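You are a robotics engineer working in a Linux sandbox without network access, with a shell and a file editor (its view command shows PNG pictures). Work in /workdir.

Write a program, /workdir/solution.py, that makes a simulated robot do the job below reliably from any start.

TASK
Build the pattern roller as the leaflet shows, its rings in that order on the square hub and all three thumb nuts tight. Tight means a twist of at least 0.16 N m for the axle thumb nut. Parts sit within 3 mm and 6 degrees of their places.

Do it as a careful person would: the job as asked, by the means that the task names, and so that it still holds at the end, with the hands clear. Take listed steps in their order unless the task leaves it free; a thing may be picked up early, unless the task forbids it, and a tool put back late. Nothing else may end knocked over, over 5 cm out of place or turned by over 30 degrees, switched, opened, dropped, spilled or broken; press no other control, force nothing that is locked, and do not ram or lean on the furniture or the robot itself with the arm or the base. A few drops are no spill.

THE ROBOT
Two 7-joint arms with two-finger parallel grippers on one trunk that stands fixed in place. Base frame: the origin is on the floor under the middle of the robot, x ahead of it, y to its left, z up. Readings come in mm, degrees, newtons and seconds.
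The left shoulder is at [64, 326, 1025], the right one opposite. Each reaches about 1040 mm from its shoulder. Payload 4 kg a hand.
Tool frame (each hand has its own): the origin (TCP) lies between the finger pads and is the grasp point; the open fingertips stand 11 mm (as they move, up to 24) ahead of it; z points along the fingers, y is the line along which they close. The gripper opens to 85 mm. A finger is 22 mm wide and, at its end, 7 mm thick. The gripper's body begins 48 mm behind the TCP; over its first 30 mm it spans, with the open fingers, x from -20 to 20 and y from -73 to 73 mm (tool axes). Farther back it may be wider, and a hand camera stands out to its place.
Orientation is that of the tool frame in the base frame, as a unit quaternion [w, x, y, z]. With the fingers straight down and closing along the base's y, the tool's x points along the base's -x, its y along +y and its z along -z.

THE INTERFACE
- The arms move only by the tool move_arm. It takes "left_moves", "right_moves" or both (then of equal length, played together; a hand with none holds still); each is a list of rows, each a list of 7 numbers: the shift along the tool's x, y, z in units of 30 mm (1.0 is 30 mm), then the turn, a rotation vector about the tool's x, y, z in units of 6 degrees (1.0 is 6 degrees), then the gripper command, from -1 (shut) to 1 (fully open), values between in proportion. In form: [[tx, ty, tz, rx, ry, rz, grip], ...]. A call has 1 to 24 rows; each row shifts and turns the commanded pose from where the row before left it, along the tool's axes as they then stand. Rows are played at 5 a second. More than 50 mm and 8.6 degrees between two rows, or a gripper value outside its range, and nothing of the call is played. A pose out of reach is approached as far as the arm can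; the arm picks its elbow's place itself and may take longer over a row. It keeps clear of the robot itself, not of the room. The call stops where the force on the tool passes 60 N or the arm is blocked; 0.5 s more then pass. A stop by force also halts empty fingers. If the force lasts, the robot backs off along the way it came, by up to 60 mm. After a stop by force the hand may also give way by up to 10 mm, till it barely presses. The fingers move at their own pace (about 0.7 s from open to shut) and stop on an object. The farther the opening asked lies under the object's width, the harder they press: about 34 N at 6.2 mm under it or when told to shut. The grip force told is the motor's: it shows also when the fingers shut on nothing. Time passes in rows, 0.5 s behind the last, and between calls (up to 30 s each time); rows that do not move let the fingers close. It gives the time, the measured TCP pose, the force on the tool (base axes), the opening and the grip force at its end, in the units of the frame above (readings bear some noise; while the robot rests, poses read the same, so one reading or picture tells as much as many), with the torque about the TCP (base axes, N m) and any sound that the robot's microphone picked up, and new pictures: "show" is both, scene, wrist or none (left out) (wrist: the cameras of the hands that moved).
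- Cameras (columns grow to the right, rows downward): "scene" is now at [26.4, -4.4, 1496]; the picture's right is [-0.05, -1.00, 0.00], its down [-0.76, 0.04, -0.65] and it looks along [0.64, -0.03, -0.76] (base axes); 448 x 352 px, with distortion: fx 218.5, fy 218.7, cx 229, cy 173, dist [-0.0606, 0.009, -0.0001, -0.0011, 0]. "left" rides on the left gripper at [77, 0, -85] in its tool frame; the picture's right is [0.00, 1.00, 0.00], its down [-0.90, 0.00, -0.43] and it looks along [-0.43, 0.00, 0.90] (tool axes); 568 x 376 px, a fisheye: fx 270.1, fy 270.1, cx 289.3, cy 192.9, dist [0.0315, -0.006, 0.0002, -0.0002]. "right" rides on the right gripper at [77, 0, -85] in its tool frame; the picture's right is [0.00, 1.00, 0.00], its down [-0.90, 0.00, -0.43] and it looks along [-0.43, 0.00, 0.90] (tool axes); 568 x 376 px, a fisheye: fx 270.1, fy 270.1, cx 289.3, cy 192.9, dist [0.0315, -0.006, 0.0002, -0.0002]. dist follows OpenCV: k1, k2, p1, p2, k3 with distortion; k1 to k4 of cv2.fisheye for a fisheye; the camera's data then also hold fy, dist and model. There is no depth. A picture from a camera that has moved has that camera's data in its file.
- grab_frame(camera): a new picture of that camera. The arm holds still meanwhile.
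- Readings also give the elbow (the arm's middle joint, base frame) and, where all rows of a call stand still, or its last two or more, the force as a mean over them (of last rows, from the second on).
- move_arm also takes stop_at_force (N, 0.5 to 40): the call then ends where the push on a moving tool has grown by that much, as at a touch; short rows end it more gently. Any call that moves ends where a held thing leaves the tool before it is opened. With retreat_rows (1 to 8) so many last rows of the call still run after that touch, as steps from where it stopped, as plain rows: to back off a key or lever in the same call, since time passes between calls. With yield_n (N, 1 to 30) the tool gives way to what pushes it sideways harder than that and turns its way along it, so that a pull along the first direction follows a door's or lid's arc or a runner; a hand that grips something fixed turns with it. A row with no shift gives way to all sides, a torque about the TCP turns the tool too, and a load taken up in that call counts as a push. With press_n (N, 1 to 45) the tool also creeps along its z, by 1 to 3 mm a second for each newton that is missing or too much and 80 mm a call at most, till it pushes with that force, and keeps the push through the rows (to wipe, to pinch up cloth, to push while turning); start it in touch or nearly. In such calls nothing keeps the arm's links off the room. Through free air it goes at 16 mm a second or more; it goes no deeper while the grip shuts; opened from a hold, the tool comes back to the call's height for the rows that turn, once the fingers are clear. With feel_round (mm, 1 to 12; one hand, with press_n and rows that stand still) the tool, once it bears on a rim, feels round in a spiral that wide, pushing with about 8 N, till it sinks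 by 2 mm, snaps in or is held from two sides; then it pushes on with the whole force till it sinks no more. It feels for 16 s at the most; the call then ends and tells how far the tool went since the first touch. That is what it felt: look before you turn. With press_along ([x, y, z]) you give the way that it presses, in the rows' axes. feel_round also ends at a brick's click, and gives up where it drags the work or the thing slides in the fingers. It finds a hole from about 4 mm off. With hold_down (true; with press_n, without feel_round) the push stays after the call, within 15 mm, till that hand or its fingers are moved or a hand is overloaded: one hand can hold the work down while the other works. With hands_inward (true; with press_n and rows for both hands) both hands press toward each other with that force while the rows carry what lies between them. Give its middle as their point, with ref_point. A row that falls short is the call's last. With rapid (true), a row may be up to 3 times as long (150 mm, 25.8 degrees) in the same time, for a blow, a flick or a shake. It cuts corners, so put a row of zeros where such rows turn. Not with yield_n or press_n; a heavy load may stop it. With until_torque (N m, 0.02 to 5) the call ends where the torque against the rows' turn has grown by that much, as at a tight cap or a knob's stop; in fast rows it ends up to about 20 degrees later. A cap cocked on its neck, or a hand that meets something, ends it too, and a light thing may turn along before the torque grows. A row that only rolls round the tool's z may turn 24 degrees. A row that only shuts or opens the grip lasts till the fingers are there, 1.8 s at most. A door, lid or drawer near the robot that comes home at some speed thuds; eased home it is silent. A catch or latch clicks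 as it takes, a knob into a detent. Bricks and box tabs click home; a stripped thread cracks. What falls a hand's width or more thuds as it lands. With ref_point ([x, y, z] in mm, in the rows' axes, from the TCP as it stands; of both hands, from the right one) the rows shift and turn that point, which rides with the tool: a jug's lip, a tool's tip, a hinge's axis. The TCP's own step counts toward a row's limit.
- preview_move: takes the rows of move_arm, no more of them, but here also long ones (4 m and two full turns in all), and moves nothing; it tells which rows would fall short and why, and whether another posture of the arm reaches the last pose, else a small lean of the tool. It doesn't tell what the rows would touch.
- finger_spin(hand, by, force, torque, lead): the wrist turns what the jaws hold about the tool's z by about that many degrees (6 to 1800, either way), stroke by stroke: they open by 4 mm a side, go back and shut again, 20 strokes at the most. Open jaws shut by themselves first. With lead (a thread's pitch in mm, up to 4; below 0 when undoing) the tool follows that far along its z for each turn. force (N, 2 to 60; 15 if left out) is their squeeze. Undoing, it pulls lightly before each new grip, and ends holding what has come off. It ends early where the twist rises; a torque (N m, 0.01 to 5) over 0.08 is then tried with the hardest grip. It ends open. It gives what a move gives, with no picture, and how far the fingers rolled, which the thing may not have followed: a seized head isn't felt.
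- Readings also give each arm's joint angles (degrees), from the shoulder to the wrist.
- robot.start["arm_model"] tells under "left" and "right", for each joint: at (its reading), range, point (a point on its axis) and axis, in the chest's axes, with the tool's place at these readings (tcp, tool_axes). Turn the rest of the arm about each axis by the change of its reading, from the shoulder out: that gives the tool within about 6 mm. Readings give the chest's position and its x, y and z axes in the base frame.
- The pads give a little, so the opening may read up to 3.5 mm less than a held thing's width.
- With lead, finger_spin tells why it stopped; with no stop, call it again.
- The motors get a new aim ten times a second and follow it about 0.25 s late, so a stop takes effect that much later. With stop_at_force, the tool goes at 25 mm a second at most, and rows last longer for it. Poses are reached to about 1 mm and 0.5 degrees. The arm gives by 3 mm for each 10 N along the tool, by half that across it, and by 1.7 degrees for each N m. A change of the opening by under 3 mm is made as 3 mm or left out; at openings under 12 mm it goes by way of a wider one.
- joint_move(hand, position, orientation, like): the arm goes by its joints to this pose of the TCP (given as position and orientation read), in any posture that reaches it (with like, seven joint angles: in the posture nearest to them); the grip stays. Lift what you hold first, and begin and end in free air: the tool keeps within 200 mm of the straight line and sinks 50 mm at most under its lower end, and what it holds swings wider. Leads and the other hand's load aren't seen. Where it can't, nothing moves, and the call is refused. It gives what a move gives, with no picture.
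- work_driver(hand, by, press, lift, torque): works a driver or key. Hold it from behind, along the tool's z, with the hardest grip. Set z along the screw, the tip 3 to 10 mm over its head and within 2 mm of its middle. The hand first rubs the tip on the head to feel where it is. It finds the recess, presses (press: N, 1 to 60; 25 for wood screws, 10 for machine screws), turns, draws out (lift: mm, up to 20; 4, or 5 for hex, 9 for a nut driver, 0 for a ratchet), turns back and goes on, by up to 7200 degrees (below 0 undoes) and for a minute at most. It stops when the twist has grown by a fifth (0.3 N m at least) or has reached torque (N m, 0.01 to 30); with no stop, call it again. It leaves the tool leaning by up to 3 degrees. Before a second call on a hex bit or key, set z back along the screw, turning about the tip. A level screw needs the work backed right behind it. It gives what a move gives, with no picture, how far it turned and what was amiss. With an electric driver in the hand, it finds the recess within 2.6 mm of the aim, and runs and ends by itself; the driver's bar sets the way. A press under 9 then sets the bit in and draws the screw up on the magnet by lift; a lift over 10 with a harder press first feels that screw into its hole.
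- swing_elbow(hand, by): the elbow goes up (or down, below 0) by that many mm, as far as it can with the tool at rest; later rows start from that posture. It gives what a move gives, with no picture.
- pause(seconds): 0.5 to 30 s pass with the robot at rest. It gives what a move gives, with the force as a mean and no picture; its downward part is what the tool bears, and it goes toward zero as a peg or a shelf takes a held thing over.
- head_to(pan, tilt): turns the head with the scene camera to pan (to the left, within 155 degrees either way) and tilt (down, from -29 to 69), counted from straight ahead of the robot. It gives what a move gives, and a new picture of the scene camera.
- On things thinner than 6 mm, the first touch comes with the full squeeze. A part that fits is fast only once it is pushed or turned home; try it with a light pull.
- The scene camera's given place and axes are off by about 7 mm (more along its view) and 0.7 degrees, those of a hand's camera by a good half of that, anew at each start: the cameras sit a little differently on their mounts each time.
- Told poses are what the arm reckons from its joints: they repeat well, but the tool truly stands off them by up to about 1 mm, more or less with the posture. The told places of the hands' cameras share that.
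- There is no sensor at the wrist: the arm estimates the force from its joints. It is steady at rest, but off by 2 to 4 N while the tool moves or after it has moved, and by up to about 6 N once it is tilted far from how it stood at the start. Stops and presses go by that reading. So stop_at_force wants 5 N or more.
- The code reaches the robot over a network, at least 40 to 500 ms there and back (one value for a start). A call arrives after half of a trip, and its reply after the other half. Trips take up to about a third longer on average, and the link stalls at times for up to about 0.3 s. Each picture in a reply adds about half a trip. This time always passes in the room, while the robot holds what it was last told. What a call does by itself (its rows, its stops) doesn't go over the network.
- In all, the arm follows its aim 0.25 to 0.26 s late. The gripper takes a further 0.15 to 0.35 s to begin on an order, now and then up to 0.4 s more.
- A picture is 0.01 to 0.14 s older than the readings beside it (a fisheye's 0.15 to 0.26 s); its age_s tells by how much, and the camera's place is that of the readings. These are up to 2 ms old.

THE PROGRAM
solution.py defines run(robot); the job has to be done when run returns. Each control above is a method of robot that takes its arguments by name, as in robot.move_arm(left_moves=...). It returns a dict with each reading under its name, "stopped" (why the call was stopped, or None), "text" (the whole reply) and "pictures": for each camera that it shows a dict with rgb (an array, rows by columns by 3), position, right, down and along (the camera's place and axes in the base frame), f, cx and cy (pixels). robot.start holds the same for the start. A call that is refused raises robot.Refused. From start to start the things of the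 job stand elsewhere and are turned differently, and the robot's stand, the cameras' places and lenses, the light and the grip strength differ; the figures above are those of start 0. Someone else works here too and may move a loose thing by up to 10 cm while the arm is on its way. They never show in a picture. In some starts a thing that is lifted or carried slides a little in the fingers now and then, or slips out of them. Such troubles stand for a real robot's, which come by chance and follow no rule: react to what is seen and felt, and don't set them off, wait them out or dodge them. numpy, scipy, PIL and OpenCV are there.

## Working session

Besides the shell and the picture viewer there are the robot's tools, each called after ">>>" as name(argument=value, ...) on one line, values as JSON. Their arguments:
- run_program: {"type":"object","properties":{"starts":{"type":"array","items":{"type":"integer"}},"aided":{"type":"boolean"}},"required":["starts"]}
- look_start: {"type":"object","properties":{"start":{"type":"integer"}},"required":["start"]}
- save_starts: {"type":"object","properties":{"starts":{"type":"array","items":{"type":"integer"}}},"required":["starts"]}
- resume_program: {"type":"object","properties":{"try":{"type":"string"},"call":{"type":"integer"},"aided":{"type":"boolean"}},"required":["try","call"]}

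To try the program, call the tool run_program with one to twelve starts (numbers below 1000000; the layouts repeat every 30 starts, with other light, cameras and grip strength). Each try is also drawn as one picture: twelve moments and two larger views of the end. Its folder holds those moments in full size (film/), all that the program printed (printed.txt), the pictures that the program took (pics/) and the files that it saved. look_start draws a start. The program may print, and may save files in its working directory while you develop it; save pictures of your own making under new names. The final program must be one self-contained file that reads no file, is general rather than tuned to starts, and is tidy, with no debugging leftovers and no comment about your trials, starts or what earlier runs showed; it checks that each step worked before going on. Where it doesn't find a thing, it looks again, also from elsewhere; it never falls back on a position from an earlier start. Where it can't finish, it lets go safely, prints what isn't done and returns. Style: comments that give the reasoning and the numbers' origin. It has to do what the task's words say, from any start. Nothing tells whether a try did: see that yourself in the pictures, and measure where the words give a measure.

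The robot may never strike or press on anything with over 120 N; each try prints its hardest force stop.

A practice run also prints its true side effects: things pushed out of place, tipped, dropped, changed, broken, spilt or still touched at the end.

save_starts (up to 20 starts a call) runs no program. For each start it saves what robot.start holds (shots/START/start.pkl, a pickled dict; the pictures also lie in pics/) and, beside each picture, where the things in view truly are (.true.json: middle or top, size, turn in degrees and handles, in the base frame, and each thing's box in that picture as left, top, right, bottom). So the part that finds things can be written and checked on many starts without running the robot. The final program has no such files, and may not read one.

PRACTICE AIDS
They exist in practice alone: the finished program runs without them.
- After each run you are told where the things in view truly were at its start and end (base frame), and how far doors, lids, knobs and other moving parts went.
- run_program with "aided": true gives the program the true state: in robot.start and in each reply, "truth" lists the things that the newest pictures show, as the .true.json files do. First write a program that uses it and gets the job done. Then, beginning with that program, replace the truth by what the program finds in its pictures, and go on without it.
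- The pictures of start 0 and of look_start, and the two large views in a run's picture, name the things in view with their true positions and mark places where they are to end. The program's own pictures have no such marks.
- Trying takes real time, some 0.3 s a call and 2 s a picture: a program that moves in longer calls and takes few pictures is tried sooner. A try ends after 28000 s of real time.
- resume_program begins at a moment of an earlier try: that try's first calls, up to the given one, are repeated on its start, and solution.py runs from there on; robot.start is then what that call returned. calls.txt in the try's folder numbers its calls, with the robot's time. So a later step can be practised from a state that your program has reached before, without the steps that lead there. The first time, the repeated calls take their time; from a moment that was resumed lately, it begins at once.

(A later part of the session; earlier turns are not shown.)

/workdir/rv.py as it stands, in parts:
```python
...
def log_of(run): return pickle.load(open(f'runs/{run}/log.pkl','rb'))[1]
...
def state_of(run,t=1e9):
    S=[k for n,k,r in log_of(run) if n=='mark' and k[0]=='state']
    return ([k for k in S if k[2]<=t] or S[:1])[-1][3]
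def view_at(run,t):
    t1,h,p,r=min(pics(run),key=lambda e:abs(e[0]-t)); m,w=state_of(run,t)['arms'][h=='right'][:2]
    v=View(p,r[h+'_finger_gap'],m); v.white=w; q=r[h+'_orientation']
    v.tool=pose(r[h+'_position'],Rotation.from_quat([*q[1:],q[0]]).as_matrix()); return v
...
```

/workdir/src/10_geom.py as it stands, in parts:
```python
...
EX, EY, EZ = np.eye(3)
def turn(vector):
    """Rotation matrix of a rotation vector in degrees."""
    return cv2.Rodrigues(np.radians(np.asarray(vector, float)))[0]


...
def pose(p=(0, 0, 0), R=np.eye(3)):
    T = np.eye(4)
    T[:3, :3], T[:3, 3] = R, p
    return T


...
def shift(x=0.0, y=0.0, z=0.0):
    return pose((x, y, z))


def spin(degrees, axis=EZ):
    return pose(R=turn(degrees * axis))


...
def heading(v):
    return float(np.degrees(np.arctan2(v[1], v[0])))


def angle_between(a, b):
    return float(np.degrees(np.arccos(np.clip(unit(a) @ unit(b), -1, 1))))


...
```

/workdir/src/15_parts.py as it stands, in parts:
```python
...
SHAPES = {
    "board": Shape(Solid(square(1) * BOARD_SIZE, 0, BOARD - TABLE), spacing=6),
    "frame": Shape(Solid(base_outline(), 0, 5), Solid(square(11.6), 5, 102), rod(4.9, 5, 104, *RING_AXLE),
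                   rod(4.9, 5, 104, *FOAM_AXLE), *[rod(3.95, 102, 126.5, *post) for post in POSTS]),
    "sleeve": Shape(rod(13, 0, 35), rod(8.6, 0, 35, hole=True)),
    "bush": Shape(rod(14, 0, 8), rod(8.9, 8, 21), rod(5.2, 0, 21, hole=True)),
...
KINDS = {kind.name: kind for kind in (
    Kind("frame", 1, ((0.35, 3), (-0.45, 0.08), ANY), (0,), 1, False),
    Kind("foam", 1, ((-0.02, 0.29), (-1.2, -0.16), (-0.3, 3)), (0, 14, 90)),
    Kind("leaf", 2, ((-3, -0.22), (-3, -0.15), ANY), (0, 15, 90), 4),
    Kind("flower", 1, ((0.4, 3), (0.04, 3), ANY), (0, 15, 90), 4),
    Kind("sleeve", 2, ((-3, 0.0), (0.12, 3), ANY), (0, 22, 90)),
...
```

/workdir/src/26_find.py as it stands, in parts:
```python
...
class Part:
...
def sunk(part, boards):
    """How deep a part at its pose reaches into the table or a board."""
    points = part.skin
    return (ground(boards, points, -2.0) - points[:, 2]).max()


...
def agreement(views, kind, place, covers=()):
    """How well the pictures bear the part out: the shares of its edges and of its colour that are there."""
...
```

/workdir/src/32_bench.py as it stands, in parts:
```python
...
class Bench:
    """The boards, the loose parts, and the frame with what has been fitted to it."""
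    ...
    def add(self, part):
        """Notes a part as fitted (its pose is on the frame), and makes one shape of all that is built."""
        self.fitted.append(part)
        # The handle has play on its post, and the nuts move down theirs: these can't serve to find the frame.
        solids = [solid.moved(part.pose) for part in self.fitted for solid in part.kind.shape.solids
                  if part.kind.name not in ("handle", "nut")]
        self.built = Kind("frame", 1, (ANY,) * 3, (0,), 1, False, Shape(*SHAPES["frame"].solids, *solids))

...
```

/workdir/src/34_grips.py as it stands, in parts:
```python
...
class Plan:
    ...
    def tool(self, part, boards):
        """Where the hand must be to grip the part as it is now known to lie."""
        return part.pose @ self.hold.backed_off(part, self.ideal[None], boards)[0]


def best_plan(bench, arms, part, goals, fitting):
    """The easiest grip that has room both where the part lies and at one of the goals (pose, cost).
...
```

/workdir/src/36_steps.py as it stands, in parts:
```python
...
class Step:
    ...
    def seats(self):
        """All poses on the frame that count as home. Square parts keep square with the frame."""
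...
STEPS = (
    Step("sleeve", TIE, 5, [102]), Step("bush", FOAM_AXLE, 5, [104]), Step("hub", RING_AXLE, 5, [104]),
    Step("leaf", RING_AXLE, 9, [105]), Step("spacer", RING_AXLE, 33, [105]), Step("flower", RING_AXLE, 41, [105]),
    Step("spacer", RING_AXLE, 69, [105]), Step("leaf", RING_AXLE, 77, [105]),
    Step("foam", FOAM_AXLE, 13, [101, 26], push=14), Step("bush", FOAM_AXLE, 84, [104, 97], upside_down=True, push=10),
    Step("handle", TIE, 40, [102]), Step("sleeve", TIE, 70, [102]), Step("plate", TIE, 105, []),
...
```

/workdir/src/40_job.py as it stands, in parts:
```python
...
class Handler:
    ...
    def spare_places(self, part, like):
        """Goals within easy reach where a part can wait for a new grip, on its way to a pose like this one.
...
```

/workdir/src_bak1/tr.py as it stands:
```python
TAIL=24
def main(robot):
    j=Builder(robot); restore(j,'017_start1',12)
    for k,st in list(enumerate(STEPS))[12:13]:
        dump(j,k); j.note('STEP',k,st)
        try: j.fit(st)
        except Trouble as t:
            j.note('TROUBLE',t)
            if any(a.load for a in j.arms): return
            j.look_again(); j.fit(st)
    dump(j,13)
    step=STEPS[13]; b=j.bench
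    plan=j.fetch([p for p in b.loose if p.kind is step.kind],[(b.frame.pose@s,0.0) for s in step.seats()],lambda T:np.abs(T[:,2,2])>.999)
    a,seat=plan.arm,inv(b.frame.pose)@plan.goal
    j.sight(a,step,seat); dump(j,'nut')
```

```bash
cd /workdir && cat rv.py; cat dev.py; cat e7.py; cat mp.py; python3 rv.py 028_start94 776 850 | cut -c1-220 | head -70
```

```text
from lib import *
def log_of(run): return pickle.load(open(f'runs/{run}/log.pkl','rb'))[1]
def pics(run):
    out=[];t=0
    for n,k,r in log_of(run):
        if n=='mark': continue
        t=r.get('time_s',t); out+=[(t,h,p,r) for h,p in r.get('pictures',{}).items()]
    return out
def calls(run,t0,t1):
    for n,k,r in log_of(run):
        if n!='mark' and t0<=r.get('time_s',-1)<=t1:
            h=k.get('hand') or ('left' if 'left_moves' in k else 'right')
            print(r['time_s'],n,h,len(k.get(h+'_moves',[])),np.array(r[h+'_position']),'gap',r[h+'_finger_gap'],r[h+'_grip_force'],'F',np.array(r[h+'_ft_force']),'J',np.round(r[h+'_joint angles']).astype(int),' | '.join(l for l in r['text'].split('\n') if not l.startswith(('time_s','left','right','chest','head')))[:200])
if __name__=='__main__':
    run,t0,t1=sys.argv[1],float(sys.argv[2]),float(sys.argv[3])
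    if 'q' not in sys.argv: calls(run,t0,t1)
    ims=[cv2.putText(np.ascontiguousarray(p['rgb'][40:,84:484,::-1]),f'{t:.0f} {h}',(4,16),0,.55,(0,0,255),2) for t,h,p,r in pics(run) if t0<=t<=t1]
    if ims: sheet(ims,min(3,len(ims)),'v/s.png')
def state_of(run,t=1e9):
    S=[k for n,k,r in log_of(run) if n=='mark' and k[0]=='state']
    return ([k for k in S if k[2]<=t] or S[:1])[-1][3]
def view_at(run,t):
    t1,h,p,r=min(pics(run),key=lambda e:abs(e[0]-t)); m,w=state_of(run,t)['arms'][h=='right'][:2]
    v=View(p,r[h+'_finger_gap'],m); v.white=w; q=r[h+'_orientation']
    v.tool=pose(r[h+'_position'],Rotation.from_quat([*q[1:],q[0]]).as_matrix()); return v
def truth_of(start):
    import json,glob
    T={}
    for f in glob.glob(f'shots/{start%30}/pics/*.true.json'):
        J=json.load(open(f))
        for t in (J if isinstance(J,list) else J.get('things',J.get('truth',[]))): T[(t['name'],tuple(t['centre']))]=t
    return list(T.values())
import pickle,numpy as np,cv2,sys
from scipy.spatial.transform import Rotation as Rot
np.set_printoptions(precision=2,suppress=True,linewidth=200)
def q2R(q): return Rot.from_quat([q[1],q[2],q[3],q[0]]).as_matrix()
def load(run):
    start,log=pickle.load(open(f'/workdir/runs/{run}/log.pkl','rb'))
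    out=[];last=dict(start);tag=''
    for h in [h for h in('left','right') if h in start['pictures']]:
        out.append(dict(hand=h,pic=start['pictures'][h],r=start,tag='start',i=0))
    for i,(n,k,r) in enumerate(log):
        if n=='mark': tag=k; continue
        if 'left_position' in r: last=r
        for h,p in r.get('pictures',{}).items():
            out.append(dict(hand=h,pic=p,r=last,tag=tag,i=i,truth=r.get('truth'))); tag=''
    return out
# replay take_stock on a logged survey: e7.py RUNsS:t (t=0: first look)
from rv import *
import time, functools, rv
from multiprocessing import Pool
np.set_printoptions(precision=0,suppress=True,linewidth=200)
rv.log_of=functools.lru_cache(1)(rv.log_of)
class H(Handler):
    def __init__(s): s.bench=Bench()
    def note(s,*w): s.last=w
def one(a):
    r,t=a.split(':'); r=r.replace('s','_start'); t=float(t); P=[p[0] for p in pics(r)]
    ts=P[:14] if t==0 else [x for x in P if x<=t][-14:]
    V=[view_at(r,x) for x in ts]; S=state_of(r,t if t else 0)
    if t==0: S=[k[3] for n,k,_ in rv.log_of(r) if n=='mark' and k[0]=='state'][0]
    j=H(); b=j.bench; b.boards=S['boards']; b.leaflet=S['leaflet']
    if t:
        b.frame=Part(KINDS['frame'],S['frame']); b.fitted=[Part(KINDS[n],p) for n,p in S['fitted']]
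        if b.fitted: b.add(b.fitted.pop())
    t0=time.time(); j.take_stock(V); out=[f'{a} {time.time()-t0:.0f}s n={len(b.loose)} '+' '.join(j.last[1:])]
    T=truth_of(int(r.split('start')[1])) if t==0 else []
    for p in b.loose:
        tr=[np.array(x['centre']) for x in T if NAME.get(x['name'][:4])==p.kind.name]; e=min(tr,key=lambda c:norm(c-p.middle))-p.middle if tr else 0*p.middle
        if p.kind.name=='nut' and (t or p.score<.62 or 2.5<norm(e)<20) or p.kind.name not in('nut','handle','plate') and norm(e)>3.5: out.append(f'   {p.kind.name} {p.middle} tilt {angle_between(p.pose[:3,2],EZ):.0f} s{p.score:.2f} err {e}')
    return '\n'.join(out)
if __name__=='__main__':
    A=sum([[x.replace('_start','s')+':0' for x in runs(a)] if ':' not in a else [a] for a in sys.argv[1:]],[])
    with Pool(2) as p:
        for o in p.imap(one,A): print(o,flush=True)
# mp.py RUN:t RUN:t ... -> pictures nearest to these times
from rv import *
ims=[]
for a in sys.argv[1:]:
    r,t=a.split(':'); r=r.replace('s','_start'); P=pics(r)
    for tt in t.split(','):
        t1,h,p,_=min(P,key=lambda e:abs(e[0]-float(tt)))
        ims.append(cv2.putText(np.ascontiguousarray(p['rgb'][20:,84:484,::-1]),f'{r[4:]} {t1:.0f} {h}',(4,16),0,.55,(0,0,255),2))
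sheet(ims,min(3,len(ims)),'v/s.png')
776.1 move_arm right 2 [ 570.6 -430.2  793.3] gap 27.3 40.7 F [-2.7 -0.9 -0.7] J [-24  39 -12 115   9   4   8] 
780.6 move_arm right 17 [ 640.  -135.1  793.1] gap 27.3 40.7 F [-0.2 -0.5 -1.2] J [23 44  4 98  1 14 -8] 
783.1 move_arm right 6 [ 640.5 -134.9  768. ] gap 27.3 40.6 F [-3.6 -1.3  0.5] J [23 47  4 98  1 10 -8] 
784.5 move_arm right 1 [ 640.4 -134.8  766.8] gap 38.1 0.0 F [-3.6 -0.8 -1.2] J [23 47  4 98  1 10 -8] 
785.8 move_arm right 2 [ 640.5 -135.3  787. ] gap 38.1 0.0 F [-3.  -0.5 -1.2] J [23 45  4 98  1 13 -8] 
788.6 move_arm right 9 [ 597.3 -150.   908.7] gap 38.1 0.1 F [-1.   1.9 -0.6] J [ 17  29  -2 102   1  26   1] 
791.5 move_arm right 9 [ 639.3 -135.7  803. ] gap 38.1 0.0 F [-1.6 -0.5 -1.7] J [17 43 -1 98  1 15  1] 
794.1 move_arm right 4 [ 640.1 -135.9  767.4] gap 38.1 0.0 F [-1.1 -0.3 -0.6] J [17 47 -2 99  1 10  1] 
795.4 move_arm right 1 [ 639.8 -136.   767.1] gap 27.3 41.1 F [-1.5 -0.1 -0.6] J [17 47 -2 99  1 10  1] 
796.6 move_arm right 2 [ 639.9 -136.   785.7] gap 27.3 40.8 F [-1.9 -0.9 -2. ] J [17 45 -2 98  1 12  1] 
798.6 move_arm right 12 [632.3 -90.7 860. ] gap 0.0 31.3 F [-2.7 -1.  -2.4] J [24 38  2 94  0 23 -4] stopped in row 5 (right hand): the held thing left the tool; the commanded pose is now the measured one
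799.8 move_arm left 1 [545.4 329.6 969. ] gap 36.9 0.2 F [2.4 0.5 1.1] J [ 44  16  54 119 -39  26  37] 
800.9 move_arm right 1 [632.5 -90.7 860.1] gap 0.0 31.3 F [-2.6 -1.1 -2.3] J [24 38  2 94  0 23 -4] 
802.4 move_arm right 1 [632.5 -90.7 860.1] gap 38.8 0.1 F [-2.8 -1.2 -2.4] J [24 38  2 94  0 23 -4] 
803.6 move_arm right 2 [631.9 -91.6 907.9] gap 38.8 0.0 F [-2.1 -0.3 -0.5] J [24 34  2 91  0 30 -3] 
806.2 move_arm right 7 [ 545.9 -329.9  968.5] gap 38.8 0.1 F [-2.4  0.8 -1.5] J [  3  12   4 118  -4  20   5] 
808.0 move_arm left 1 [545.8 330.  967.8] gap 85.2 0.0 F [ 1.8 -0.5  1.3] J [ 43  16  54 119 -39  26  38] 
810.0 move_arm left 6 [586.  466.7 916.3] gap 85.2 0.0 F [0.4 0.2 0.1] J [  9  25  31 118 -73  14  69] 
812.3 move_arm left 7 [736.4 399.7 915. ] gap 85.2 0.0 F [ 0.4 -0.3 -0.4] J [  8  38  26  97 -72  21  71] 
814.6 move_arm left 7 [746.2 204.7 916.8] gap 85.2 0.1 F [0.9 1.9 0. ] J [ 24  41  30  87 -57  32  57] 
816.9 move_arm left 7 [649.9  49.9 916.4] gap 85.2 0.0 F [1.4 0.1 1.4] J [ 30  36  19  94 -58  31  72] 
820.6 move_arm left 7 [536.3 117.8 906.4] gap 85.2 0.0 F [ 2.4 -1.   0.9] J [  78   40   62  135 -152   29  121] 
823.2 move_arm left 8 [574.2 239.4 907.7] gap 85.2 0.0 F [-1.2 -0.3 -0.4] J [ 17  45  52 119 -97  85 146] 
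826.2 move_arm left 10 [545.7 330.3 968.3] gap 85.2 0.0 F [ 2.6 -0.2  0.2] J [ 60  38  93 119 -71  54  66] 
828.2 move_arm right 1 [ 546.3 -329.5  967.2] gap 85.2 0.0 F [-2.9  0.  -2.1] J [  5  12   6 117  -3  21   2] 
830.3 move_arm right 6 [ 586.5 -466.5  916.6] gap 85.2 0.0 F [-2.8 -1.  -3.3] J [-14  23   1 117 -10   4  10] 
832.6 move_arm right 7 [ 736.  -399.6  915. ] gap 85.2 0.0 F [-1.7  0.4 -2.5] J [-13  37  -8  96  -6   8  15] 
835.0 move_arm right 7 [ 746.3 -205.1  915.7] gap 85.2 0.0 F [-1.6  0.2 -2. ] J [  1  40 -10  86  -3  20  15] 
837.3 move_arm right 7 [649.4 -50.6 916.6] gap 85.2 0.0 F [-3.2 -0.8 -2.6] J [  2  38 -25  93   0  19  27] 
839.6 move_arm right 7 [ 535.6 -117.9  907. ] gap 85.2 0.0 F [-2.8 -1.2 -2.2] J [ 40  26   7 133 -33 -30  11] 
843.3 move_arm right 8 [ 575.  -238.7  908. ] gap 85.2 0.1 F [-2.  -0.5 -1.8] J [-32  38 -21 117  98 -39 -35] 
847.1 move_arm right 10 [ 545.6 -330.1  967.7] gap 85.2 0.1 F [-2.3 -1.  -0.8] J [  29   13   35  119  155  -22 -155] 
```

View /workdir/runs/028_start94/film.png

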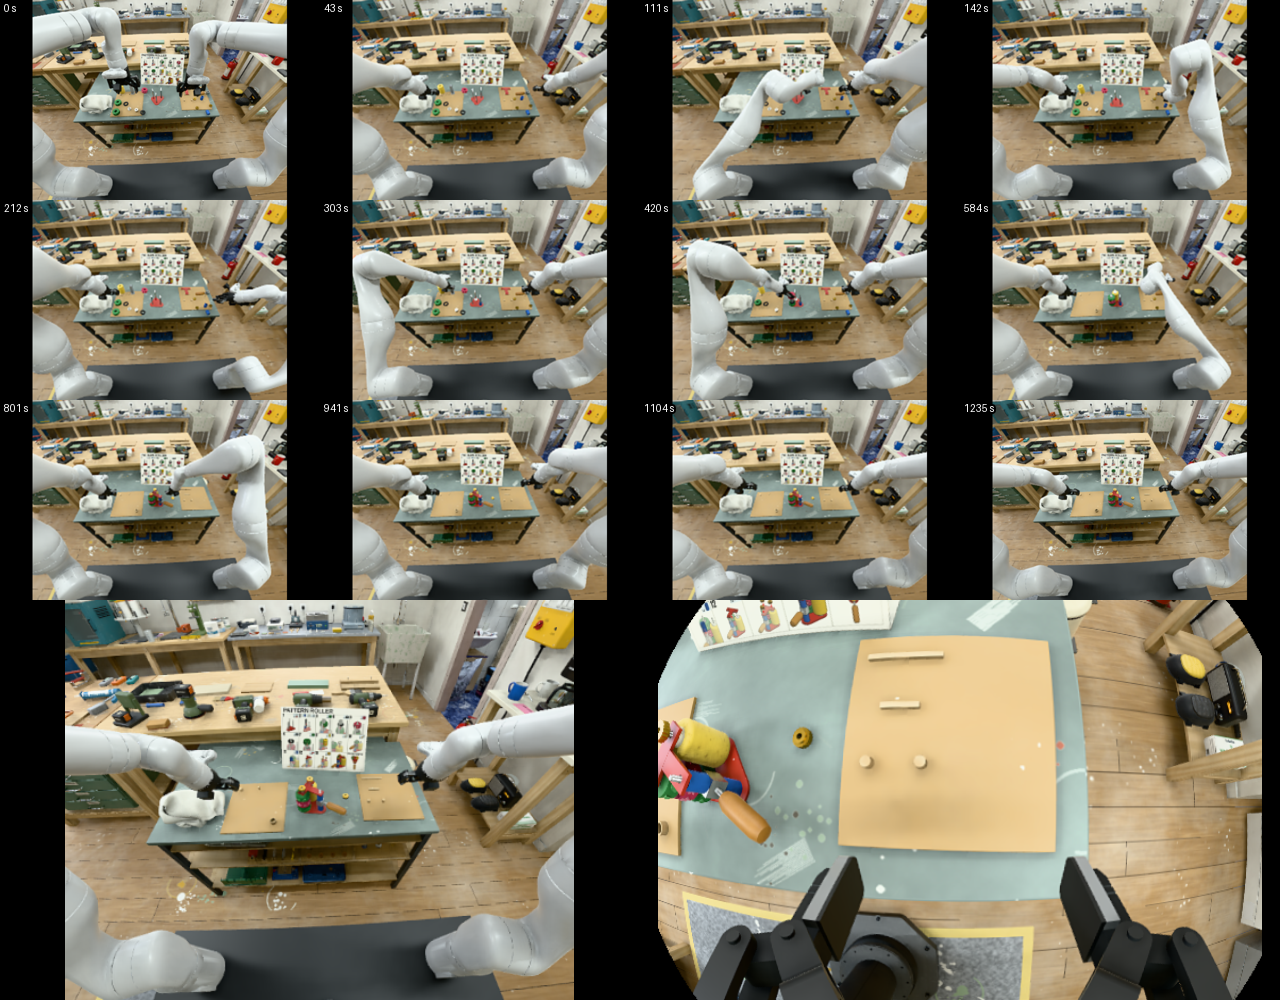

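```bash
cd /workdir && cat lib.py; cat src/26_find.py; python3 e7.py 028s94:848; python3 mp.py 028s94:835,837,840
```

```text
import glob,pickle,sys
for _f in [f[13:-3] for f in sorted(glob.glob('/workdir/src/[0-9]*.py'))]: exec(compile(open(f'/workdir/src/{_f}.py').read(),_f,'exec'))
from dev import load,q2R
def overlay(view,items,scale=4,pad=14,box=None,res=False):
    pts=[edge_points(view,s,r,c) for s,r,c in items]
    allp=np.vstack([p[1] for p in pts]+[np.zeros((0,2))])
    if box is None:
        if len(allp)==0: allp=np.array([[284,188.]])
        x0,y0=np.maximum(allp.min(0)-pad,0).astype(int); x1,y1=(allp.max(0)+pad).astype(int)
    else: x0,y0,x1,y1=box
    im=view.rgb[y0:y1,x0:x1,::-1].astype(np.uint8)
    if scale>20: scale=scale/max(im.shape[:2])
    im=cv2.resize(im,None,fx=scale,fy=scale,interpolation=cv2.INTER_CUBIC)
    for p in allp: cv2.circle(im,tuple(np.round(((p-[x0,y0]+.5)*scale-.5)*16).astype(int)),int(12),(255,255,0),-1,cv2.LINE_AA,4)
    return im
def sheet(ims,cols,out):
    h=max(i.shape[0] for i in ims); w=max(i.shape[1] for i in ims)
    ims=[cv2.copyMakeBorder(i,0,h-i.shape[0],0,w-i.shape[1],0) for i in ims]
    while len(ims)%cols: ims.append(ims[0]*0)
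    cv2.imwrite(out,np.vstack([np.hstack(ims[i:i+cols]) for i in range(0,len(ims),cols)]))
NAME={'patt':'frame','squa':'hub','leaf':'leaf','ring':'spacer','flow':'flower','flan':'bush','foam':'foam','tie ':'sleeve','roll':'handle','top ':'plate','axle':'nut'}
def survey_of(run):
    E=[e for e in load(run) if e['tag']!='start']; out={}
    for h in('left','right'): out[h]=[View(e['pic'],e['r'][h+'_finger_gap'],np.eye(4)) for e in E if e['hand']==h][:7]
    T={}
    for e in E[:14]:
        for t in e.get('truth') or []: T[(t['name'],tuple(t['centre']))]=dict(t,kind=NAME.get(t['name'][:4]))
    return out,list(T.values())
def runs(p): return sorted((d[5:] for d in glob.glob(f'runs/{p}_start*')),key=lambda d:int(d.split('start')[1]))
def calibrated(run):
    V,T=survey_of(run); X,P=pickle.load(open(f'runs/{run}/cal.pkl','rb'))
    for h in V:
        for v,(p,w) in zip(V[h],P[h]): v.remount(inv(v.told)@p); v.white=w
    return V['left']+V['right'],T
def mosaic(views,z=748):
    A=[from_above(v,z) for v in views]; W=[]
    x,y=np.meshgrid(MAP_CORNER[0]+np.arange(MAP_SIZE[0]),MAP_CORNER[1]+np.arange(MAP_SIZE[1]),indexing='ij')
    for v,(rgb,ok) in zip(views,A): W.append(ok/(1e3+(x-v.eye[0])**2+(y-v.eye[1])**2))
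    k=np.argmax(W,0); return np.take_along_axis(np.array([a[0] for a in A]),k[None,...,None],0)[0][...,::-1].astype(np.uint8).copy()


# ---------------------------------------------------------------- finding the parts

SURE, DOUBTFUL = 0.68, 0.48


class Part:
    def __init__(self, kind, place, score=1.0):
        self.kind, self.pose, self.score = kind, place, score
        self.views = []

    @property
    def middle(self):
        return apply(self.pose, self.kind.shape.middle)

    @property
    def skin(self):
        return apply(self.pose, self.kind.shape.skin)

    def overlaps(self, other):
        inside = other.kind.shape.distance(apply(inv(other.pose) @ self.pose, self.kind.shape.core)) < 0
        return inside.mean() > 0.15


def by_score(part):
    return part.score


def ground(boards, points, grown=0.0):
    """The height of the table or the board under each point."""
    level = np.full(points.shape[:-1], TABLE)
    for board in boards:
        local = (points[..., :2] - board[:2, 3]) @ board[:2, :2]
        level[np.all(np.abs(local) < BOARD_SIZE / 2 + grown, -1)] = BOARD
    return level


def sunk(part, boards):
    """How deep a part at its pose reaches into the table or a board."""
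    points = part.skin
    return (ground(boards, points, -2.0) - points[:, 2]).max()


def at_edge(part, boards):
    return bool(np.ptp([ground(boards, part.skin, grown) for grown in (-1.0, 1.0)]))


def attitudes(kind, tilt):
    """Turns of a part with its axis at this tilt, so close together that its rim moves 7 mm between them."""
    count = int(np.ceil(2 * np.pi * kind.shape.radius / 7))
    if tilt % 180 == 0:
        yaws = np.linspace(0, 360 / kind.fold, min(count // kind.fold, 3 if kind.fold > 1 else 48),
                           endpoint=False) if kind.fold else [0]
    else:
        sweep = 180 if tilt == 90 and kind.flips and kind.fold != 1 else 360
        yaws = np.linspace(0, sweep, max(6, int(count * np.sin(np.radians(tilt)) * sweep / 360)), endpoint=False)
    return [turn(yaw * EZ) @ turn(tilt * EX) for yaw in yaws]


def best_views(views, point, count):
    """The nearest pictures that show the point and 25 mm round it, and then those that show a part of that."""
    around = point + np.c_[circle(25, sides=8), np.zeros(8)]
    shown = [view.shows(view.pixels(around)).mean() for view in views]
    order = np.argsort([norm(view.eye - point) / (share + 1e-3) for view, share in zip(views, shown)])
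    return [views[k] for k in order[:count] if shown[k] > 0.3]


def likely_cells(views, kind, cells):
    """Of the cells (x, y, ground level), those over which the pictures have the part's colour and some edges."""
    width = min(kind.shape.radius, 22) * 0.6
    colour, edges, count = np.zeros((3, len(cells)))
    points = cells + min(kind.height, 40) / 2 * EZ
    for view in views:
        distance = np.linalg.norm(points - view.eye, axis=1)
        index = view.cells(view.pixels(points))
        weight = view.free.take(index) * (distance < 560) / distance ** 2
        blur = width * view.f[0] / (view.eye[2] - TABLE)
        colour += weight * cv2.GaussianBlur(view.coloured(kind), (0, 0), blur).take(index)
        edges += weight * cv2.GaussianBlur(view.edge_maps.max(0), (0, 0), blur).take(index)
        count += weight
    return cells[(colour > 0.16 * count) & (edges > 0.09 * count)]


def rough_places(views, kind, tilts, cells, boards):
    """Tries the part in each attitude with its middle over each cell; gives the scores and poses, best first.

    The cells are taken in tiles of 48 mm, within which the part shows the same edges and
    its picture moves in proportion.
    """
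    shape, found, paint = kind.shape, [], lru_cache(None)(lambda view: view.coloured(kind))
    turns = [R for tilt in tilts for R in attitudes(kind, tilt)]
    tiles, tile_of = np.unique(cells[:, :2] // 48, axis=0, return_inverse=True)
    for number in range(len(tiles)):
        here = cells[tile_of.ravel() == number]
        chosen = best_views(views, here.mean(0) + 10 * EZ, 4)
        for R in turns if chosen else ():
            corners = (shape.corners - shape.middle) @ R.T
            feet = corners[np.argsort(corners[:, 2])[:len(corners) // 2:4]]
            rest = (ground(boards, here[:, None] + feet, -3.0) - feet[:, 2]).max(1)
            # The plate lies on rails, 8 mm above its board.
            lifts = (0, 8) if kind.name == "plate" else (0,)
            middles = np.vstack([np.c_[here[:, :2], rest + lift] for lift in lifts])
            place, offsets = pose(middles.mean(0) - R @ shape.middle, R), middles - middles.mean(0)
            edges, colour, count = np.zeros((3, len(middles)))
            for view in chosen:
                index = shape.seen_from(apply(inv(place), view.eye))
                points, n = apply(place, np.vstack([shape.points[index], shape.core[::6]])), len(index)
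                pixels = view.pixels(points)
                along = view.pixels(points[:n] + shape.tangents[index] @ R.T) - pixels[:n]
                way = np.round(np.arctan2(along[:, 0], -along[:, 1]) * 8 / np.pi).astype(int) % 8
                slopes = view.pixels(points + np.eye(3)[:, None]) - pixels
                index = view.cells(pixels + np.tensordot(offsets, slopes, 1))
                shown = view.free.take(index)
                edges += (view.edge_maps.take(index[:, :n] + way * view.free.size) * shown[:, :n]).mean(1)
                colour += (paint(view).take(index[:, n:]) * shown[:, n:]).mean(1)
                count += shown.mean(1)
            score = edges / (count + 0.3) * np.minimum(1, 0.4 + colour / (count + 1e-3))
            found.append((score.max(), shift(*offsets[score.argmax()]) @ place))
    return sorted(found, key=lambda entry: -entry[0])


def agreement(views, kind, place, covers=()):
    """How well the pictures bear the part out: the shares of its edges and of its colour that are there."""
    shape, edges, colour = kind.shape, [], []
    for view in views:
        index, pixels, normals = edge_points(view, shape, view.back @ place,
                                             [(other, view.back @ at) for other, at in covers])
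        if len(index) < 12:
            continue
        offset, strength = find_edges(view, pixels, normals, 2)
        edges.append(np.clip((strength - 3) / 7, 0, 1) * np.exp(-0.5 * (offset / 0.8) ** 2))
        inner = view.pixels(apply(place, shape.core))
        tint = tints(sample(view.smooth, inner), view.white)
        colour.append(np.all((tint > kind.low) & (tint < kind.high), 1)[view.shows(inner)])
    if not edges:
        return 0.0, 0.0
    return np.concatenate(edges).mean(), np.r_[np.concatenate(colour), 0].mean()


def settle(views, kind, place, covers, spread):
    """The part's pose from a rough one. A square bore may be turned any way, so that is searched between two fits."""
    if kind.name == "frame":
        spread = (*spread[:2], 0.5, 0, 0, spread[5])
    place = fit_pose(views, kind.shape, place, spread, covers, (7, 5, 3))
    if kind.fold == 4:
        place = max((place @ spin(a) for a in range(0, 90, 15)), key=lambda p: agreement(views, kind, p, covers)[0])
    return fit_pose(views, kind.shape, place, spread, covers, (4, 3, 2, 2))


def table_cells(boards, middle, reach, pitch):
    """A grid of places round this middle, each with the level of the ground there."""
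    x, y = (np.arange(m - r, m + r + 1, pitch) for m, r in zip(middle, reach))
    cells = np.dstack(np.meshgrid(x, y, [0.0])).reshape(-1, 3)
    cells[:, 2] = ground(boards, cells)
    return cells


def score_of(views, kind, place, covers=(), expected=False):
    """From 0 to 1: right poses get 0.6 or more, wrong ones seldom over 0.5.

    Glare can take all colour from a part, so colour counts less at a place where the part is expected.
    """
    edges, colour = agreement(views, kind, place, covers)
    return edges * min(1.0, (0.75 if expected else 0.4) + colour)


def covers_of(parts, point):
    """The parts that stand near enough to the point to hide something there."""
    return [(part.kind.shape, part.pose) for part in parts if norm(part.middle - point) < part.kind.shape.radius + 90]


def judged(views, kind, place, others, boards, spread=(4, 4, 4, 10, 10, 10), expected=False):
    """The part fitted near a rough pose, with a score from 0 to 1.

    A free fit can tilt to suit faint edges, so a part that nearly stands is also tried plumb; bush and nut on both ends.
    """
    middle = apply(place, kind.shape.middle)
    views, covers = best_views(views, middle, 4), covers_of(others, middle)
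    fits = [settle(views, kind, place, covers, spread)]
    place = place if abs(place[2, 2]) > 0.85 else fits[0]
    if abs(place[2, 2]) > 0.85 and kind.name != "frame":
        for end in (1, -1) if kind.name in ("bush", "nut") else (np.sign(place[2, 2]),):
            plumb = about(apply(place, kind.shape.middle), tip_onto(place[:3, 2], end * EZ)) @ place
            fits.append(settle(views, kind, plumb, covers, np.multiply(spread, (1, 1, 1, 0, 0, 1))))

    def merit(part):
        # Propped on a board's edge, the widest ring leans by 8 degrees; on a peg, by 13. Less is the fit's error.
        tilt = np.degrees(np.arccos(min(1.0, abs(part.pose[2, 2]))))
        unlikely = 0.0 if tilt < 0.5 else 0.15 if tilt < (7 if at_edge(part, boards) else 12) else 0.02
        # A bush on its flange can pass for one on its neck. A nut's collar, where it is on top, shows but faintly.
        unlikely += (part.pose[2, 2] < -0.85) * {"bush": 0.1, "nut": -0.12 * part.score}.get(kind.name, 0)
        return part.score - unlikely - 0.04 * np.clip(sunk(part, boards) - 1.5, 0, 4)

    return max((Part(kind, fit, score_of(views, kind, fit, covers, expected)) for fit in fits), key=merit)


def find_kind(views, kind, count, cells, boards, others):
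    """Up to so many parts of one kind, beside the others that are known. Upright ones are sought first."""
    found, candidates = [], []
    cells = likely_cells(views, kind, cells)
    for tilt in kind.tilts:
        sure = [part for part in found if part.score > SURE]
        if len(sure) >= count:
            break
        for part in others + sure:
            cells = cells[part.kind.shape.distance(apply(inv(part.pose), cells + 4 * EZ)) > 6]
        # The most promising spots are fitted, each in up to three attitudes.
        tried = []
        for _, place in rough_places(views, kind, [tilt], cells, boards):
            middle = apply(place, kind.shape.middle)
            again = sum(norm(middle - other) < 15 for other in tried)
            if again < (3 if tilt % 180 else 1) and len(tried) < count - len(sure) + (11 if tilt % 180 else 3):
                tried.append(middle)
                candidates.append(judged(views, kind, place, others + sure, boards))
        found = []
        for part in sorted(candidates, key=by_score, reverse=True):
            if not any(part.overlaps(other) or other.overlaps(part) for other in others + found):
                found.append(part)
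    return [part for part in found if part.score > DOUBTFUL][:count]


def toppled(bush):
    """How a bush that is let go leaning comes to rest: it tips onto its flange, its side or its neck."""
    axis, skin = bush.pose[:3, 2], bush.skin
    swing = min(np.array([0, 111, 180]) - angle_between(axis, EZ), key=abs)
    return about(skin[skin[:, 2].argmin()], turn(swing * unit(np.cross(EZ, axis)))) @ bush.pose


def at_rest(part, boards):
    """The part's pose without the fit's errors: it can't sink into the ground, nor stand nearly upright or hover."""
    place, hover = part.pose, 1.8
    if part.kind.flips and place[2, 2] < -0.5:
        place = place @ shift(z=part.kind.height) @ spin(180, EX)
    axis = place[:3, 2]
    if angle_between(axis, np.sign(axis[2]) * EZ) < 5:
        place = about(part.middle, tip_onto(axis, np.sign(axis[2]) * EZ)) @ place
        # Glare makes a white part look larger, and so up to 6 mm nearer. Only the plate lies on rails that low.
        hover = hover if part.kind.name == "plate" else 7.0
    rise = sunk(Part(part.kind, place), boards)
    # What hangs higher than the fit's error rests on a peg, a rail or a post.
    return shift(z=rise * (rise > -hover)) @ place
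028s94:848 17s n=1 0.52 nut67
   nut [ 685. -117.  747.] tilt 180 s0.67 err [ 0. -0.  0.]
```

```bash
cd /workdir && cat > e16.py <<'E'
# planning for a nut in any attitude
from rv import *
import time
np.set_printoptions(precision=1,suppress=True,linewidth=200)
class FakeArm(Arm):
    def __init__(s,name):
        s.name=name; s.side=1 if name=='left' else -1; s.shoulder=np.array([64.,326*s.side,1025])
class H(Builder):
    def __init__(s): s.bench=Bench(); s.arms=[FakeArm('left'),FakeArm('right')]
    def note(s,*w): s.last=w
def desc(T): return f"az{heading(np.cross(EZ,T[:3,1])):.0f}/l{np.degrees(np.arctan2(T[2,0],-T[2,2])):.0f}"+(f"s{np.degrees(np.arcsin(T[2,1])):.0f}" if abs(T[2,1])>.1 else "")
def setup(r,t):
    S=state_of(r,t); j=H(); b=j.bench; b.boards=S['boards']; b.leaflet=S['leaflet']
    b.frame=Part(KINDS['frame'],S['frame']); b.fitted=[Part(KINDS[n],p) for n,p in S['fitted']]
    if b.fitted: b.add(b.fitted.pop())
    return j
if __name__=='__main__':
    j=setup('028_start94',800); b=j.bench
    for tilt in (180,160,90,47):
      for yaw in (0,90,180,270)[:1 if tilt==180 else 4]:
        k=KINDS['nut']; R=turn(yaw*EZ)@turn(tilt*EX); p=Part(k,pose(np.array([685,-117,730.])-R@k.shape.middle,R)); p.pose=shift(z=sunk(p,b.boards))@p.pose; b.loose=[p]
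        goals=[(b.frame.pose@s,0.) for s in STEPS[-1].seats()]
        d=best_plan(b,j.arms,p,goals,True); t0=time.time(); sp=j.spare_places(p,goals[0][0]); s=best_plan(b,j.arms,p,sp,False)
        print(tilt,yaw,'direct %.1f'%d.cost,'spare %.1f'%s.cost,len(sp),'%.1fs'%(time.time()-t0), s.arm and (s.arm.name,desc(s.tool(p,b.boards)),desc(s.goal@s.ideal),round(angle_between(s.goal[:3,2],EZ))))
E
python3 e16.py
```

```text
180 0 direct inf spare inf 144 1.5s None
160 0 direct inf spare 4.5 144 1.2s ('right', 'az90/l44', 'az-75/l-26', 90)
160 90 direct inf spare inf 144 1.7s None
160 180 direct inf spare inf 144 2.0s None
160 270 direct inf spare inf 144 1.7s None
90 0 direct 1.9 spare 1.5 144 1.1s ('right', 'az-90/l-45', 'az43/l45', 0)
90 90 direct inf spare 5.3 144 1.1s ('right', 'az-0/l15', 'az-0/l15', 90)
90 180 direct 10.7 spare 5.8 144 1.3s ('right', 'az90/l15', 'az-0/l15', 90)
90 270 direct 9.9 spare 6.5 144 1.2s ('right', 'az-0/l-0', 'az105/l-0', 90)
47 0 direct 1.2 spare 0.7 144 1.1s ('right', 'az90/l47', 'az13/l0', 0)
47 90 direct 1.2 spare 0.8 144 1.2s ('right', 'az10/l-1s-11', 'az43/l45', 0)
47 180 direct 1.1 spare 0.8 144 1.4s ('right', 'az80/l-1s11', 'az43/l45', 0)
47 270 direct 2.8 spare 0.8 144 1.2s ('right', 'az-0/l17', 'az58/l-30', 0)
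```

View /workdir/v/s.png

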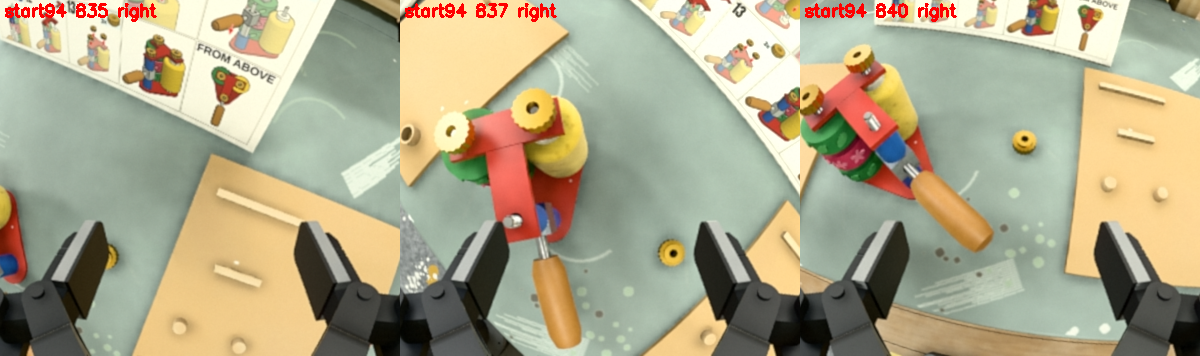

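```bash
cd /workdir && grep -n -A16 "STEP fit the hub" runs/028_start95/notes.txt | cut -c1-130; grep -E "confirm|STEP" runs/028_start95/notes.txt | paste - - | cut -c1-150 | head -14; grep -h -A30 "STEP fit the hub" runs/02[678]_start*/notes.txt | grep -E "confirm|STEP fit the (hub|leaf)" | grep -A1 hub | grep confirm | awk '{printf "%s ", $NF}'; echo; cat res.py; cat src/tr.py
```

```text
35:242 STEP fit the hub on the ring axle at 5 mm
36-242  plan hub left cost 1.6 at [566.  70. 757.] tilt 93 pick az-79/l-38s-22 put az-30/l55
37-247   look hub s0.80 moved 1.5 0.5
38-250   look hub s0.80 moved 0.5 0.1
39-254   grip True gap 20.1 39.3N F[ 0.  -0.3  1.4] 
40-261   hand s0.86 [-1.   0.8 -0.5] [-0.4 -0.5  0.1]
41-261   frame s0.74 n1 [-1.4 -0.5  0.3] 60.3
42-272   lower h6.2/5 off[0. 0.] F[-0.8 -1.3  3. ] stopped in row 2
43-276   frame s0.79 n1 [ 0.1 -0.  -0.3] 60.4
44-276   confirm 0.83 0.99 dz 0.9 yaw 0.5
45-276 STEP fit the leaf on the ring axle at 9 mm
46-276  plan leaf left cost 0.2 at [669. 345. 760.] tilt 0 pick az-4/l45 put az-45/l45
47-286   look leaf s0.93 moved 0.9 0.1
48-289   look leaf s0.84 moved 0.4 0.2
49-294   grip True gap 54.0 39.6N F[-0.6  0.1  2.2] 
50-300   hand s0.61 [-0.4  0.4 -2.2] [-0.   0.7 -0.6]
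51-300   frame s0.71 n1 [-0.2 -0.2  0.1] 60.5
0 STEP stand the frame where both arms reach it	162 STEP fit the sleeve on the tie post at 5 mm
208   confirm 0.93 0.75 dz -1.0 yaw 0.0	208 STEP fit the bush on the foam axle at 5 mm
242   confirm 0.63 0.76 dz 1.8 yaw 0.0	242 STEP fit the hub on the ring axle at 5 mm
276   confirm 0.83 0.99 dz 0.9 yaw 0.5	276 STEP fit the leaf on the ring axle at 9 mm
315   confirm 0.87 0.74 dz 0.1 yaw 0.1	315 STEP fit the spacer on the ring axle at 33 mm
357   confirm 0.83 0.70 dz -1.5 yaw -0.1	357 STEP fit the flower on the ring axle at 41 mm
394   confirm 0.82 0.75 dz 0.8 yaw 0.2	394 STEP fit the spacer on the ring axle at 69 mm
424   confirm 0.75 0.81 dz -0.9 yaw 0.0	424 STEP fit the leaf on the ring axle at 77 mm
461   confirm 0.82 0.97 dz 1.1 yaw -0.1	461 STEP fit the foam on the foam axle at 13 mm
505   confirm 0.96 0.93 dz -1.5 yaw 0.0	505 STEP fit the bush on the foam axle at 84 mm
533   confirm 0.89 0.88 dz 1.8 yaw 0.0	533 STEP fit the handle on the tie post at 40 mm
569   confirm 0.63 0.71 dz 1.0 yaw 0.3	569 STEP fit the sleeve on the tie post at 70 mm
600   confirm 0.77 0.84 dz 1.4 yaw 0.0	600 STEP fit the plate on the tie post at 105 mm
627   confirm 0.85 0.95 dz 0.6 yaw 0.6	627 STEP fit the nut on the foam axle at 118.5 mm
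0.1 -0.1 0.2 -0.2 -1.0 -0.6 -0.2 -0.0 0.1 0.6 1.6 0.3 0.2 -0.9 -0.2 0.3 -0.7 0.3 0.0 0.2 0.2 -0.6 0.2 -1.2 -0.0 0.8 -0.4 1.6 -0.4 0.5 -0.6 -0.1 -0.5 -0.4 0.5 
# python3 res.py RUN TAG LAST -> writes src/tr.py to go on from that step, prints the call number
import sys,pickle
run,tag,last=sys.argv[1],eval(sys.argv[2]),int(sys.argv[3])
t=[k[2] for n,k,r in pickle.load(open(f'runs/{run}/log.pkl','rb'))[1] if n=='mark' and k[0]=='state' and k[1]==tag][-1]
print('call',[l.split()[0] for l in open(f'runs/{run}/calls.txt') if l.split()[0].isdigit() and abs(float(l.split()[1])-t)<.06][0],t)
open('src/tr.py','w').write(f'''TAIL={sys.argv[4] if len(sys.argv)>4 else 40}
def main(robot):
    j=Builder(robot); restore(j,{run!r},{tag!r})
    for k,st in list(enumerate(STEPS))[{tag}:{last}]:
        dump(j,k); j.note('STEP',k,st)
        try: j.fit(st)
        except Trouble as t:
            j.note('TROUBLE',t)
            if any(a.load for a in j.arms): return
            j.look_again(); j.fit(st)
    dump(j,{last})
''')
TAIL=90
def main(robot):
    j=Builder(robot); restore(j,'021_start14','held'); j.arms[1].opening=0
    arm,b=j.arms[0],j.bench
    def hl():
        v=arm.view(); j.measure_frame(v); j.misfit(v,b.fitted[10],[(b.built.shape,b.frame.pose)])
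    for post in POSTS[::-1]: j.tighten(post)
    dump(j,'tight'); j.free_handle(); hl(); j.hold_handle(); j.free_handle(); arm=j.arms[1]; arm.move(arm.pose,picture=True); hl()
    j.hold_handle(); arm=j.arms[0]
    tool=turning_grip(arm,b.frame.pose,FOAM_AXLE,NUT_HOME); arm.opening=38.4
    arm.travel(shift(z=35)@tool,picture=True); j.measure_frame(arm.view()); tool=turning_grip(arm,b.frame.pose,FOAM_AXLE,NUT_HOME)
    arm.move(shift(z=16) @ tool, shift(z=5) @ tool, tool, stop_at_force=8)
    for tq in (.16,.25,.32,.4,.5,.6,.8):
        arm.read(robot.finger_spin(hand='left',by=90,lead=PITCH,torque=tq)); brief(arm,f"tq {tq} R F{np.array(arm.reply['right_ft_force'])}")
    arm.opening=38.4; arm.rise()
```

```bash
cd /workdir && sed -n '/STEP tighten/,$p' runs/028_start95/notes.txt | cut -c1-230
```

```text
737 STEP tighten the three nuts
745   frame s0.76 n1 [0.6 0.1 1.1] 60.3
747   frame s0.75 n1 [ 0.4  0.5 -0.2] 60.3
751  handle gap 28.8 F[-1.2 -1.9  1. ] J[-21.4  64.6 -30.7 116.1  59.8 -38.   12.6]
755   frame s0.69 n1 [-3.7 -2.1 -0.1] 59.9
755   misfit nut s0.75 dz 8.2 yaw 0.0
spin z-1.7 R F[-0.6 -1.5  1.6] t=820.6 p=[686.   37.  883.6] F=[0.3 0.5 0.1] M=[-190.  120.   70.] gap=41.7  fingers rolled: 880.0 | strokes: 6
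828   frame s0.72 n1 [ 0.6 -0.  -0.1] 60.0
828   misfit nut s0.75 dz 5.5 yaw 0.0
spin z-2.8 R F[-0.4 -1.3  2.2] t=893.4 p=[686.8  36.4 879.7] F=[-0.4  0.4  0. ] M=[-20. -20. 120.] gap=41.1  fingers rolled: 880.0 | strokes: 6
900   frame s0.71 n1 [ 0.3 -0.1 -0.1] 59.6
900   misfit nut s0.69 dz 2.4 yaw 0.0
spin z-1.5 R F[ 0.5 -5.1  1.2] t=945.4 p=[686.7  36.1 877.8] F=[-2.   0.3  1. ] M=[-110. -120.  190.] gap=42.0 the twist at the wrist rose to the torque asked for fingers rolled: 405.0 | strokes: 5
948   frame s0.72 n1 [ 0.9 -0.6  0.2] 60.3
948   misfit nut s0.70 dz 1.3 yaw 0.0
spin z-0.4 R F[ 1.6 -4.4  2.2] t=962.3 p=[685.8  37.2 877.9] F=[-1.2  0.1  1.2] M=[-70. -50.  20.] gap=41.7 the twist at the wrist rose to the torque asked for fingers rolled: 2.0 | strokes: 2
965   frame s0.71 n1 [ 0.9 -0.2  0.7] 60.5
965   misfit nut s0.69 dz 0.6 yaw 0.0
967   frame s0.72 n1 [-0.6  0.3 -0.6] 60.6
967   misfit nut s0.80 dz 7.4 yaw 0.0
spin z-2.3 R F[ 0.4 -2.3  2.2] t=1034.0 p=[636.7  66.1 882.3] F=[-0.1 -1.3  0.4] M=[140. 130.  60.] gap=41.1  fingers rolled: 900.0 | strokes: 6
1058   frame s0.71 n1 [-0.8  1.  -0.1] 59.9
1058   misfit nut s0.72 dz 4.5 yaw 0.0
spin z-2.0 R F[ 0.  -2.8  1.9] t=1124.1 p=[635.8  65.7 879.7] F=[-0.7 -0.1  1.3] M=[-250. -100.   10.] gap=41.1  fingers rolled: 900.0 | strokes: 6
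1146   frame s0.72 n1 [-0.1  0.  -0.3] 60.4
1146   misfit nut s0.64 dz 1.5 yaw 0.0
spin z-1.4 R F[ 1.8 -3.6  2.7] t=1180.0 p=[636.4  66.2 877. ] F=[ 0.3  0.5 -0.1] M=[-90. 140.  50.] gap=41.1 the twist at the wrist rose to the torque asked for fingers rolled: 322.0 | strokes: 4
1185   frame s0.73 n1 [ 0.7 -0.2  0.2] 60.8
1185   misfit nut s0.61 dz 0.2 yaw 0.0
spin z-0.1 R F[ 1.4 -3.4  1.9] t=1200.4 p=[634.9  68.  877.1] F=[-0.9  0.4  0.2] M=[ -70. -200.   70.] gap=41.1 the twist at the wrist rose to the torque asked for fingers rolled: 2.0 | strokes: 2
1202   frame s0.70 n1 [-0.4 -0.3  0.1] 59.4
1202   misfit nut s0.58 dz -0.1 yaw 0.0
1205   frame s0.70 n1 [ 0.5 -0.5  0.2] 59.3
1205   misfit nut s0.83 dz 7.5 yaw 0.0
spin z-3.4 R F[ 0.8 -3.6  1.7] t=1271.8 p=[629.4  -5.2 881.4] F=[-1.1  0.   0.3] M=[ 30. 130.  30.] gap=41.7  fingers rolled: 890.0 | strokes: 6
1279   frame s0.69 n1 [-0.2  0.2  0.5] 59.5
1279   misfit nut s0.82 dz 4.4 yaw 0.0
spin z-1.8 R F[ 0.7 -3.4  1.9] t=1345.3 p=[629.7  -5.5 880.4] F=[-1.9  0.1  0.6] M=[ 10.  50. -20.] gap=41.1  fingers rolled: 890.0 | strokes: 6
1352   frame s0.70 n1 [-0.  -0.1  0.3] 59.6
1352   misfit nut s0.81 dz 1.3 yaw 0.0
spin z-0.1 R F[ 0.7 -2.5  3.6] t=1395.1 p=[630.   -5.3 879.3] F=[-1.8 -0.2  0. ] M=[-160. -110.  380.] gap=41.1 the twist at the wrist rose to the torque asked for fingers rolled: 363.0 | strokes: 5
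1398   frame s0.67 n1 [ 0.4  0.3 -0.2] 56.4
1398   misfit nut s0.83 dz -0.5 yaw 0.0
spin z0.4 R F[ 0.7 -2.3  3.4] t=1413.1 p=[628.3  -3.6 878.2] F=[-1.3 -0.2  0.3] M=[-140. -160.  230.] gap=42.0 the twist at the wrist rose to the torque asked for fingers rolled: 16.0 | strokes: 2
1416   frame s0.71 n1 [-0.6 -0.2 -0.1] 56.8
1416   misfit nut s0.83 dz -0.9 yaw 0.0
1419 STEP set the handle square
1424   frame s0.72 n1 [3.2 1.1 0. ] 57.1
1427   frame s0.74 n1 [ 0.1  0.6 -0.7] 57.2
1431  handle gap 28.8 F[-0.4 -3.1  1.5] J[-19.   63.6 -29.  118.8  52.4 -41.4  16.7]
1434   frame s0.76 n1 [-0.1 -0.1  0.1] 57.0
1434   misfit handle s0.66 dz -0.1 yaw 0.5
The roller is built and its three nuts are tight.
```

```bash
cd /workdir && cat > e17.py <<'E'
from rv import *
import functools, rv
rv.log_of=functools.lru_cache(1)(rv.log_of)
r=sys.argv[1]
S=[k for n,k,_ in rv.log_of(r) if n=='mark' and k[0]=='state']
for k in S[9:]:
    t=k[2]; st=k[3]; v=view_at(r,t); leaf=[p for n,p in st['fitted'] if n=='leaf'][-1]
    P=st['frame']@leaf; cov=[(KINDS[n].shape,st['frame']@p) for n,p in st['fitted'] if n in('plate','nut','foam','bush','sleeve')]+[(SHAPES['frame'],st['frame'])]
    hub=[p for n,p in st['fitted'] if n=='hub'][0]; H=st['frame']@hub
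    cov2=cov+[(KINDS['leaf'].shape,P)]
    sc=[agreement([v],KINDS['hub'],H@spin(a),cov2)[0] for a in range(-10,11)]
    print(round(t),st['fitted'][-1][0],'best',np.argmax(sc)-10,'%.2f'%max(sc))
E
python3 e17.py 028_start95; python3 mp.py 028s95:461,505,600,627,1434
```

```text
505 foam best 4 0.90
533 bush best 4 0.84
569 handle best 4 0.52
600 sleeve best 5 0.64
627 plate best -10 0.00
658 nut best -10 0.00
704 nut best -10 0.00
737 nut best -7 0.33
1419 nut best -10 0.21
```

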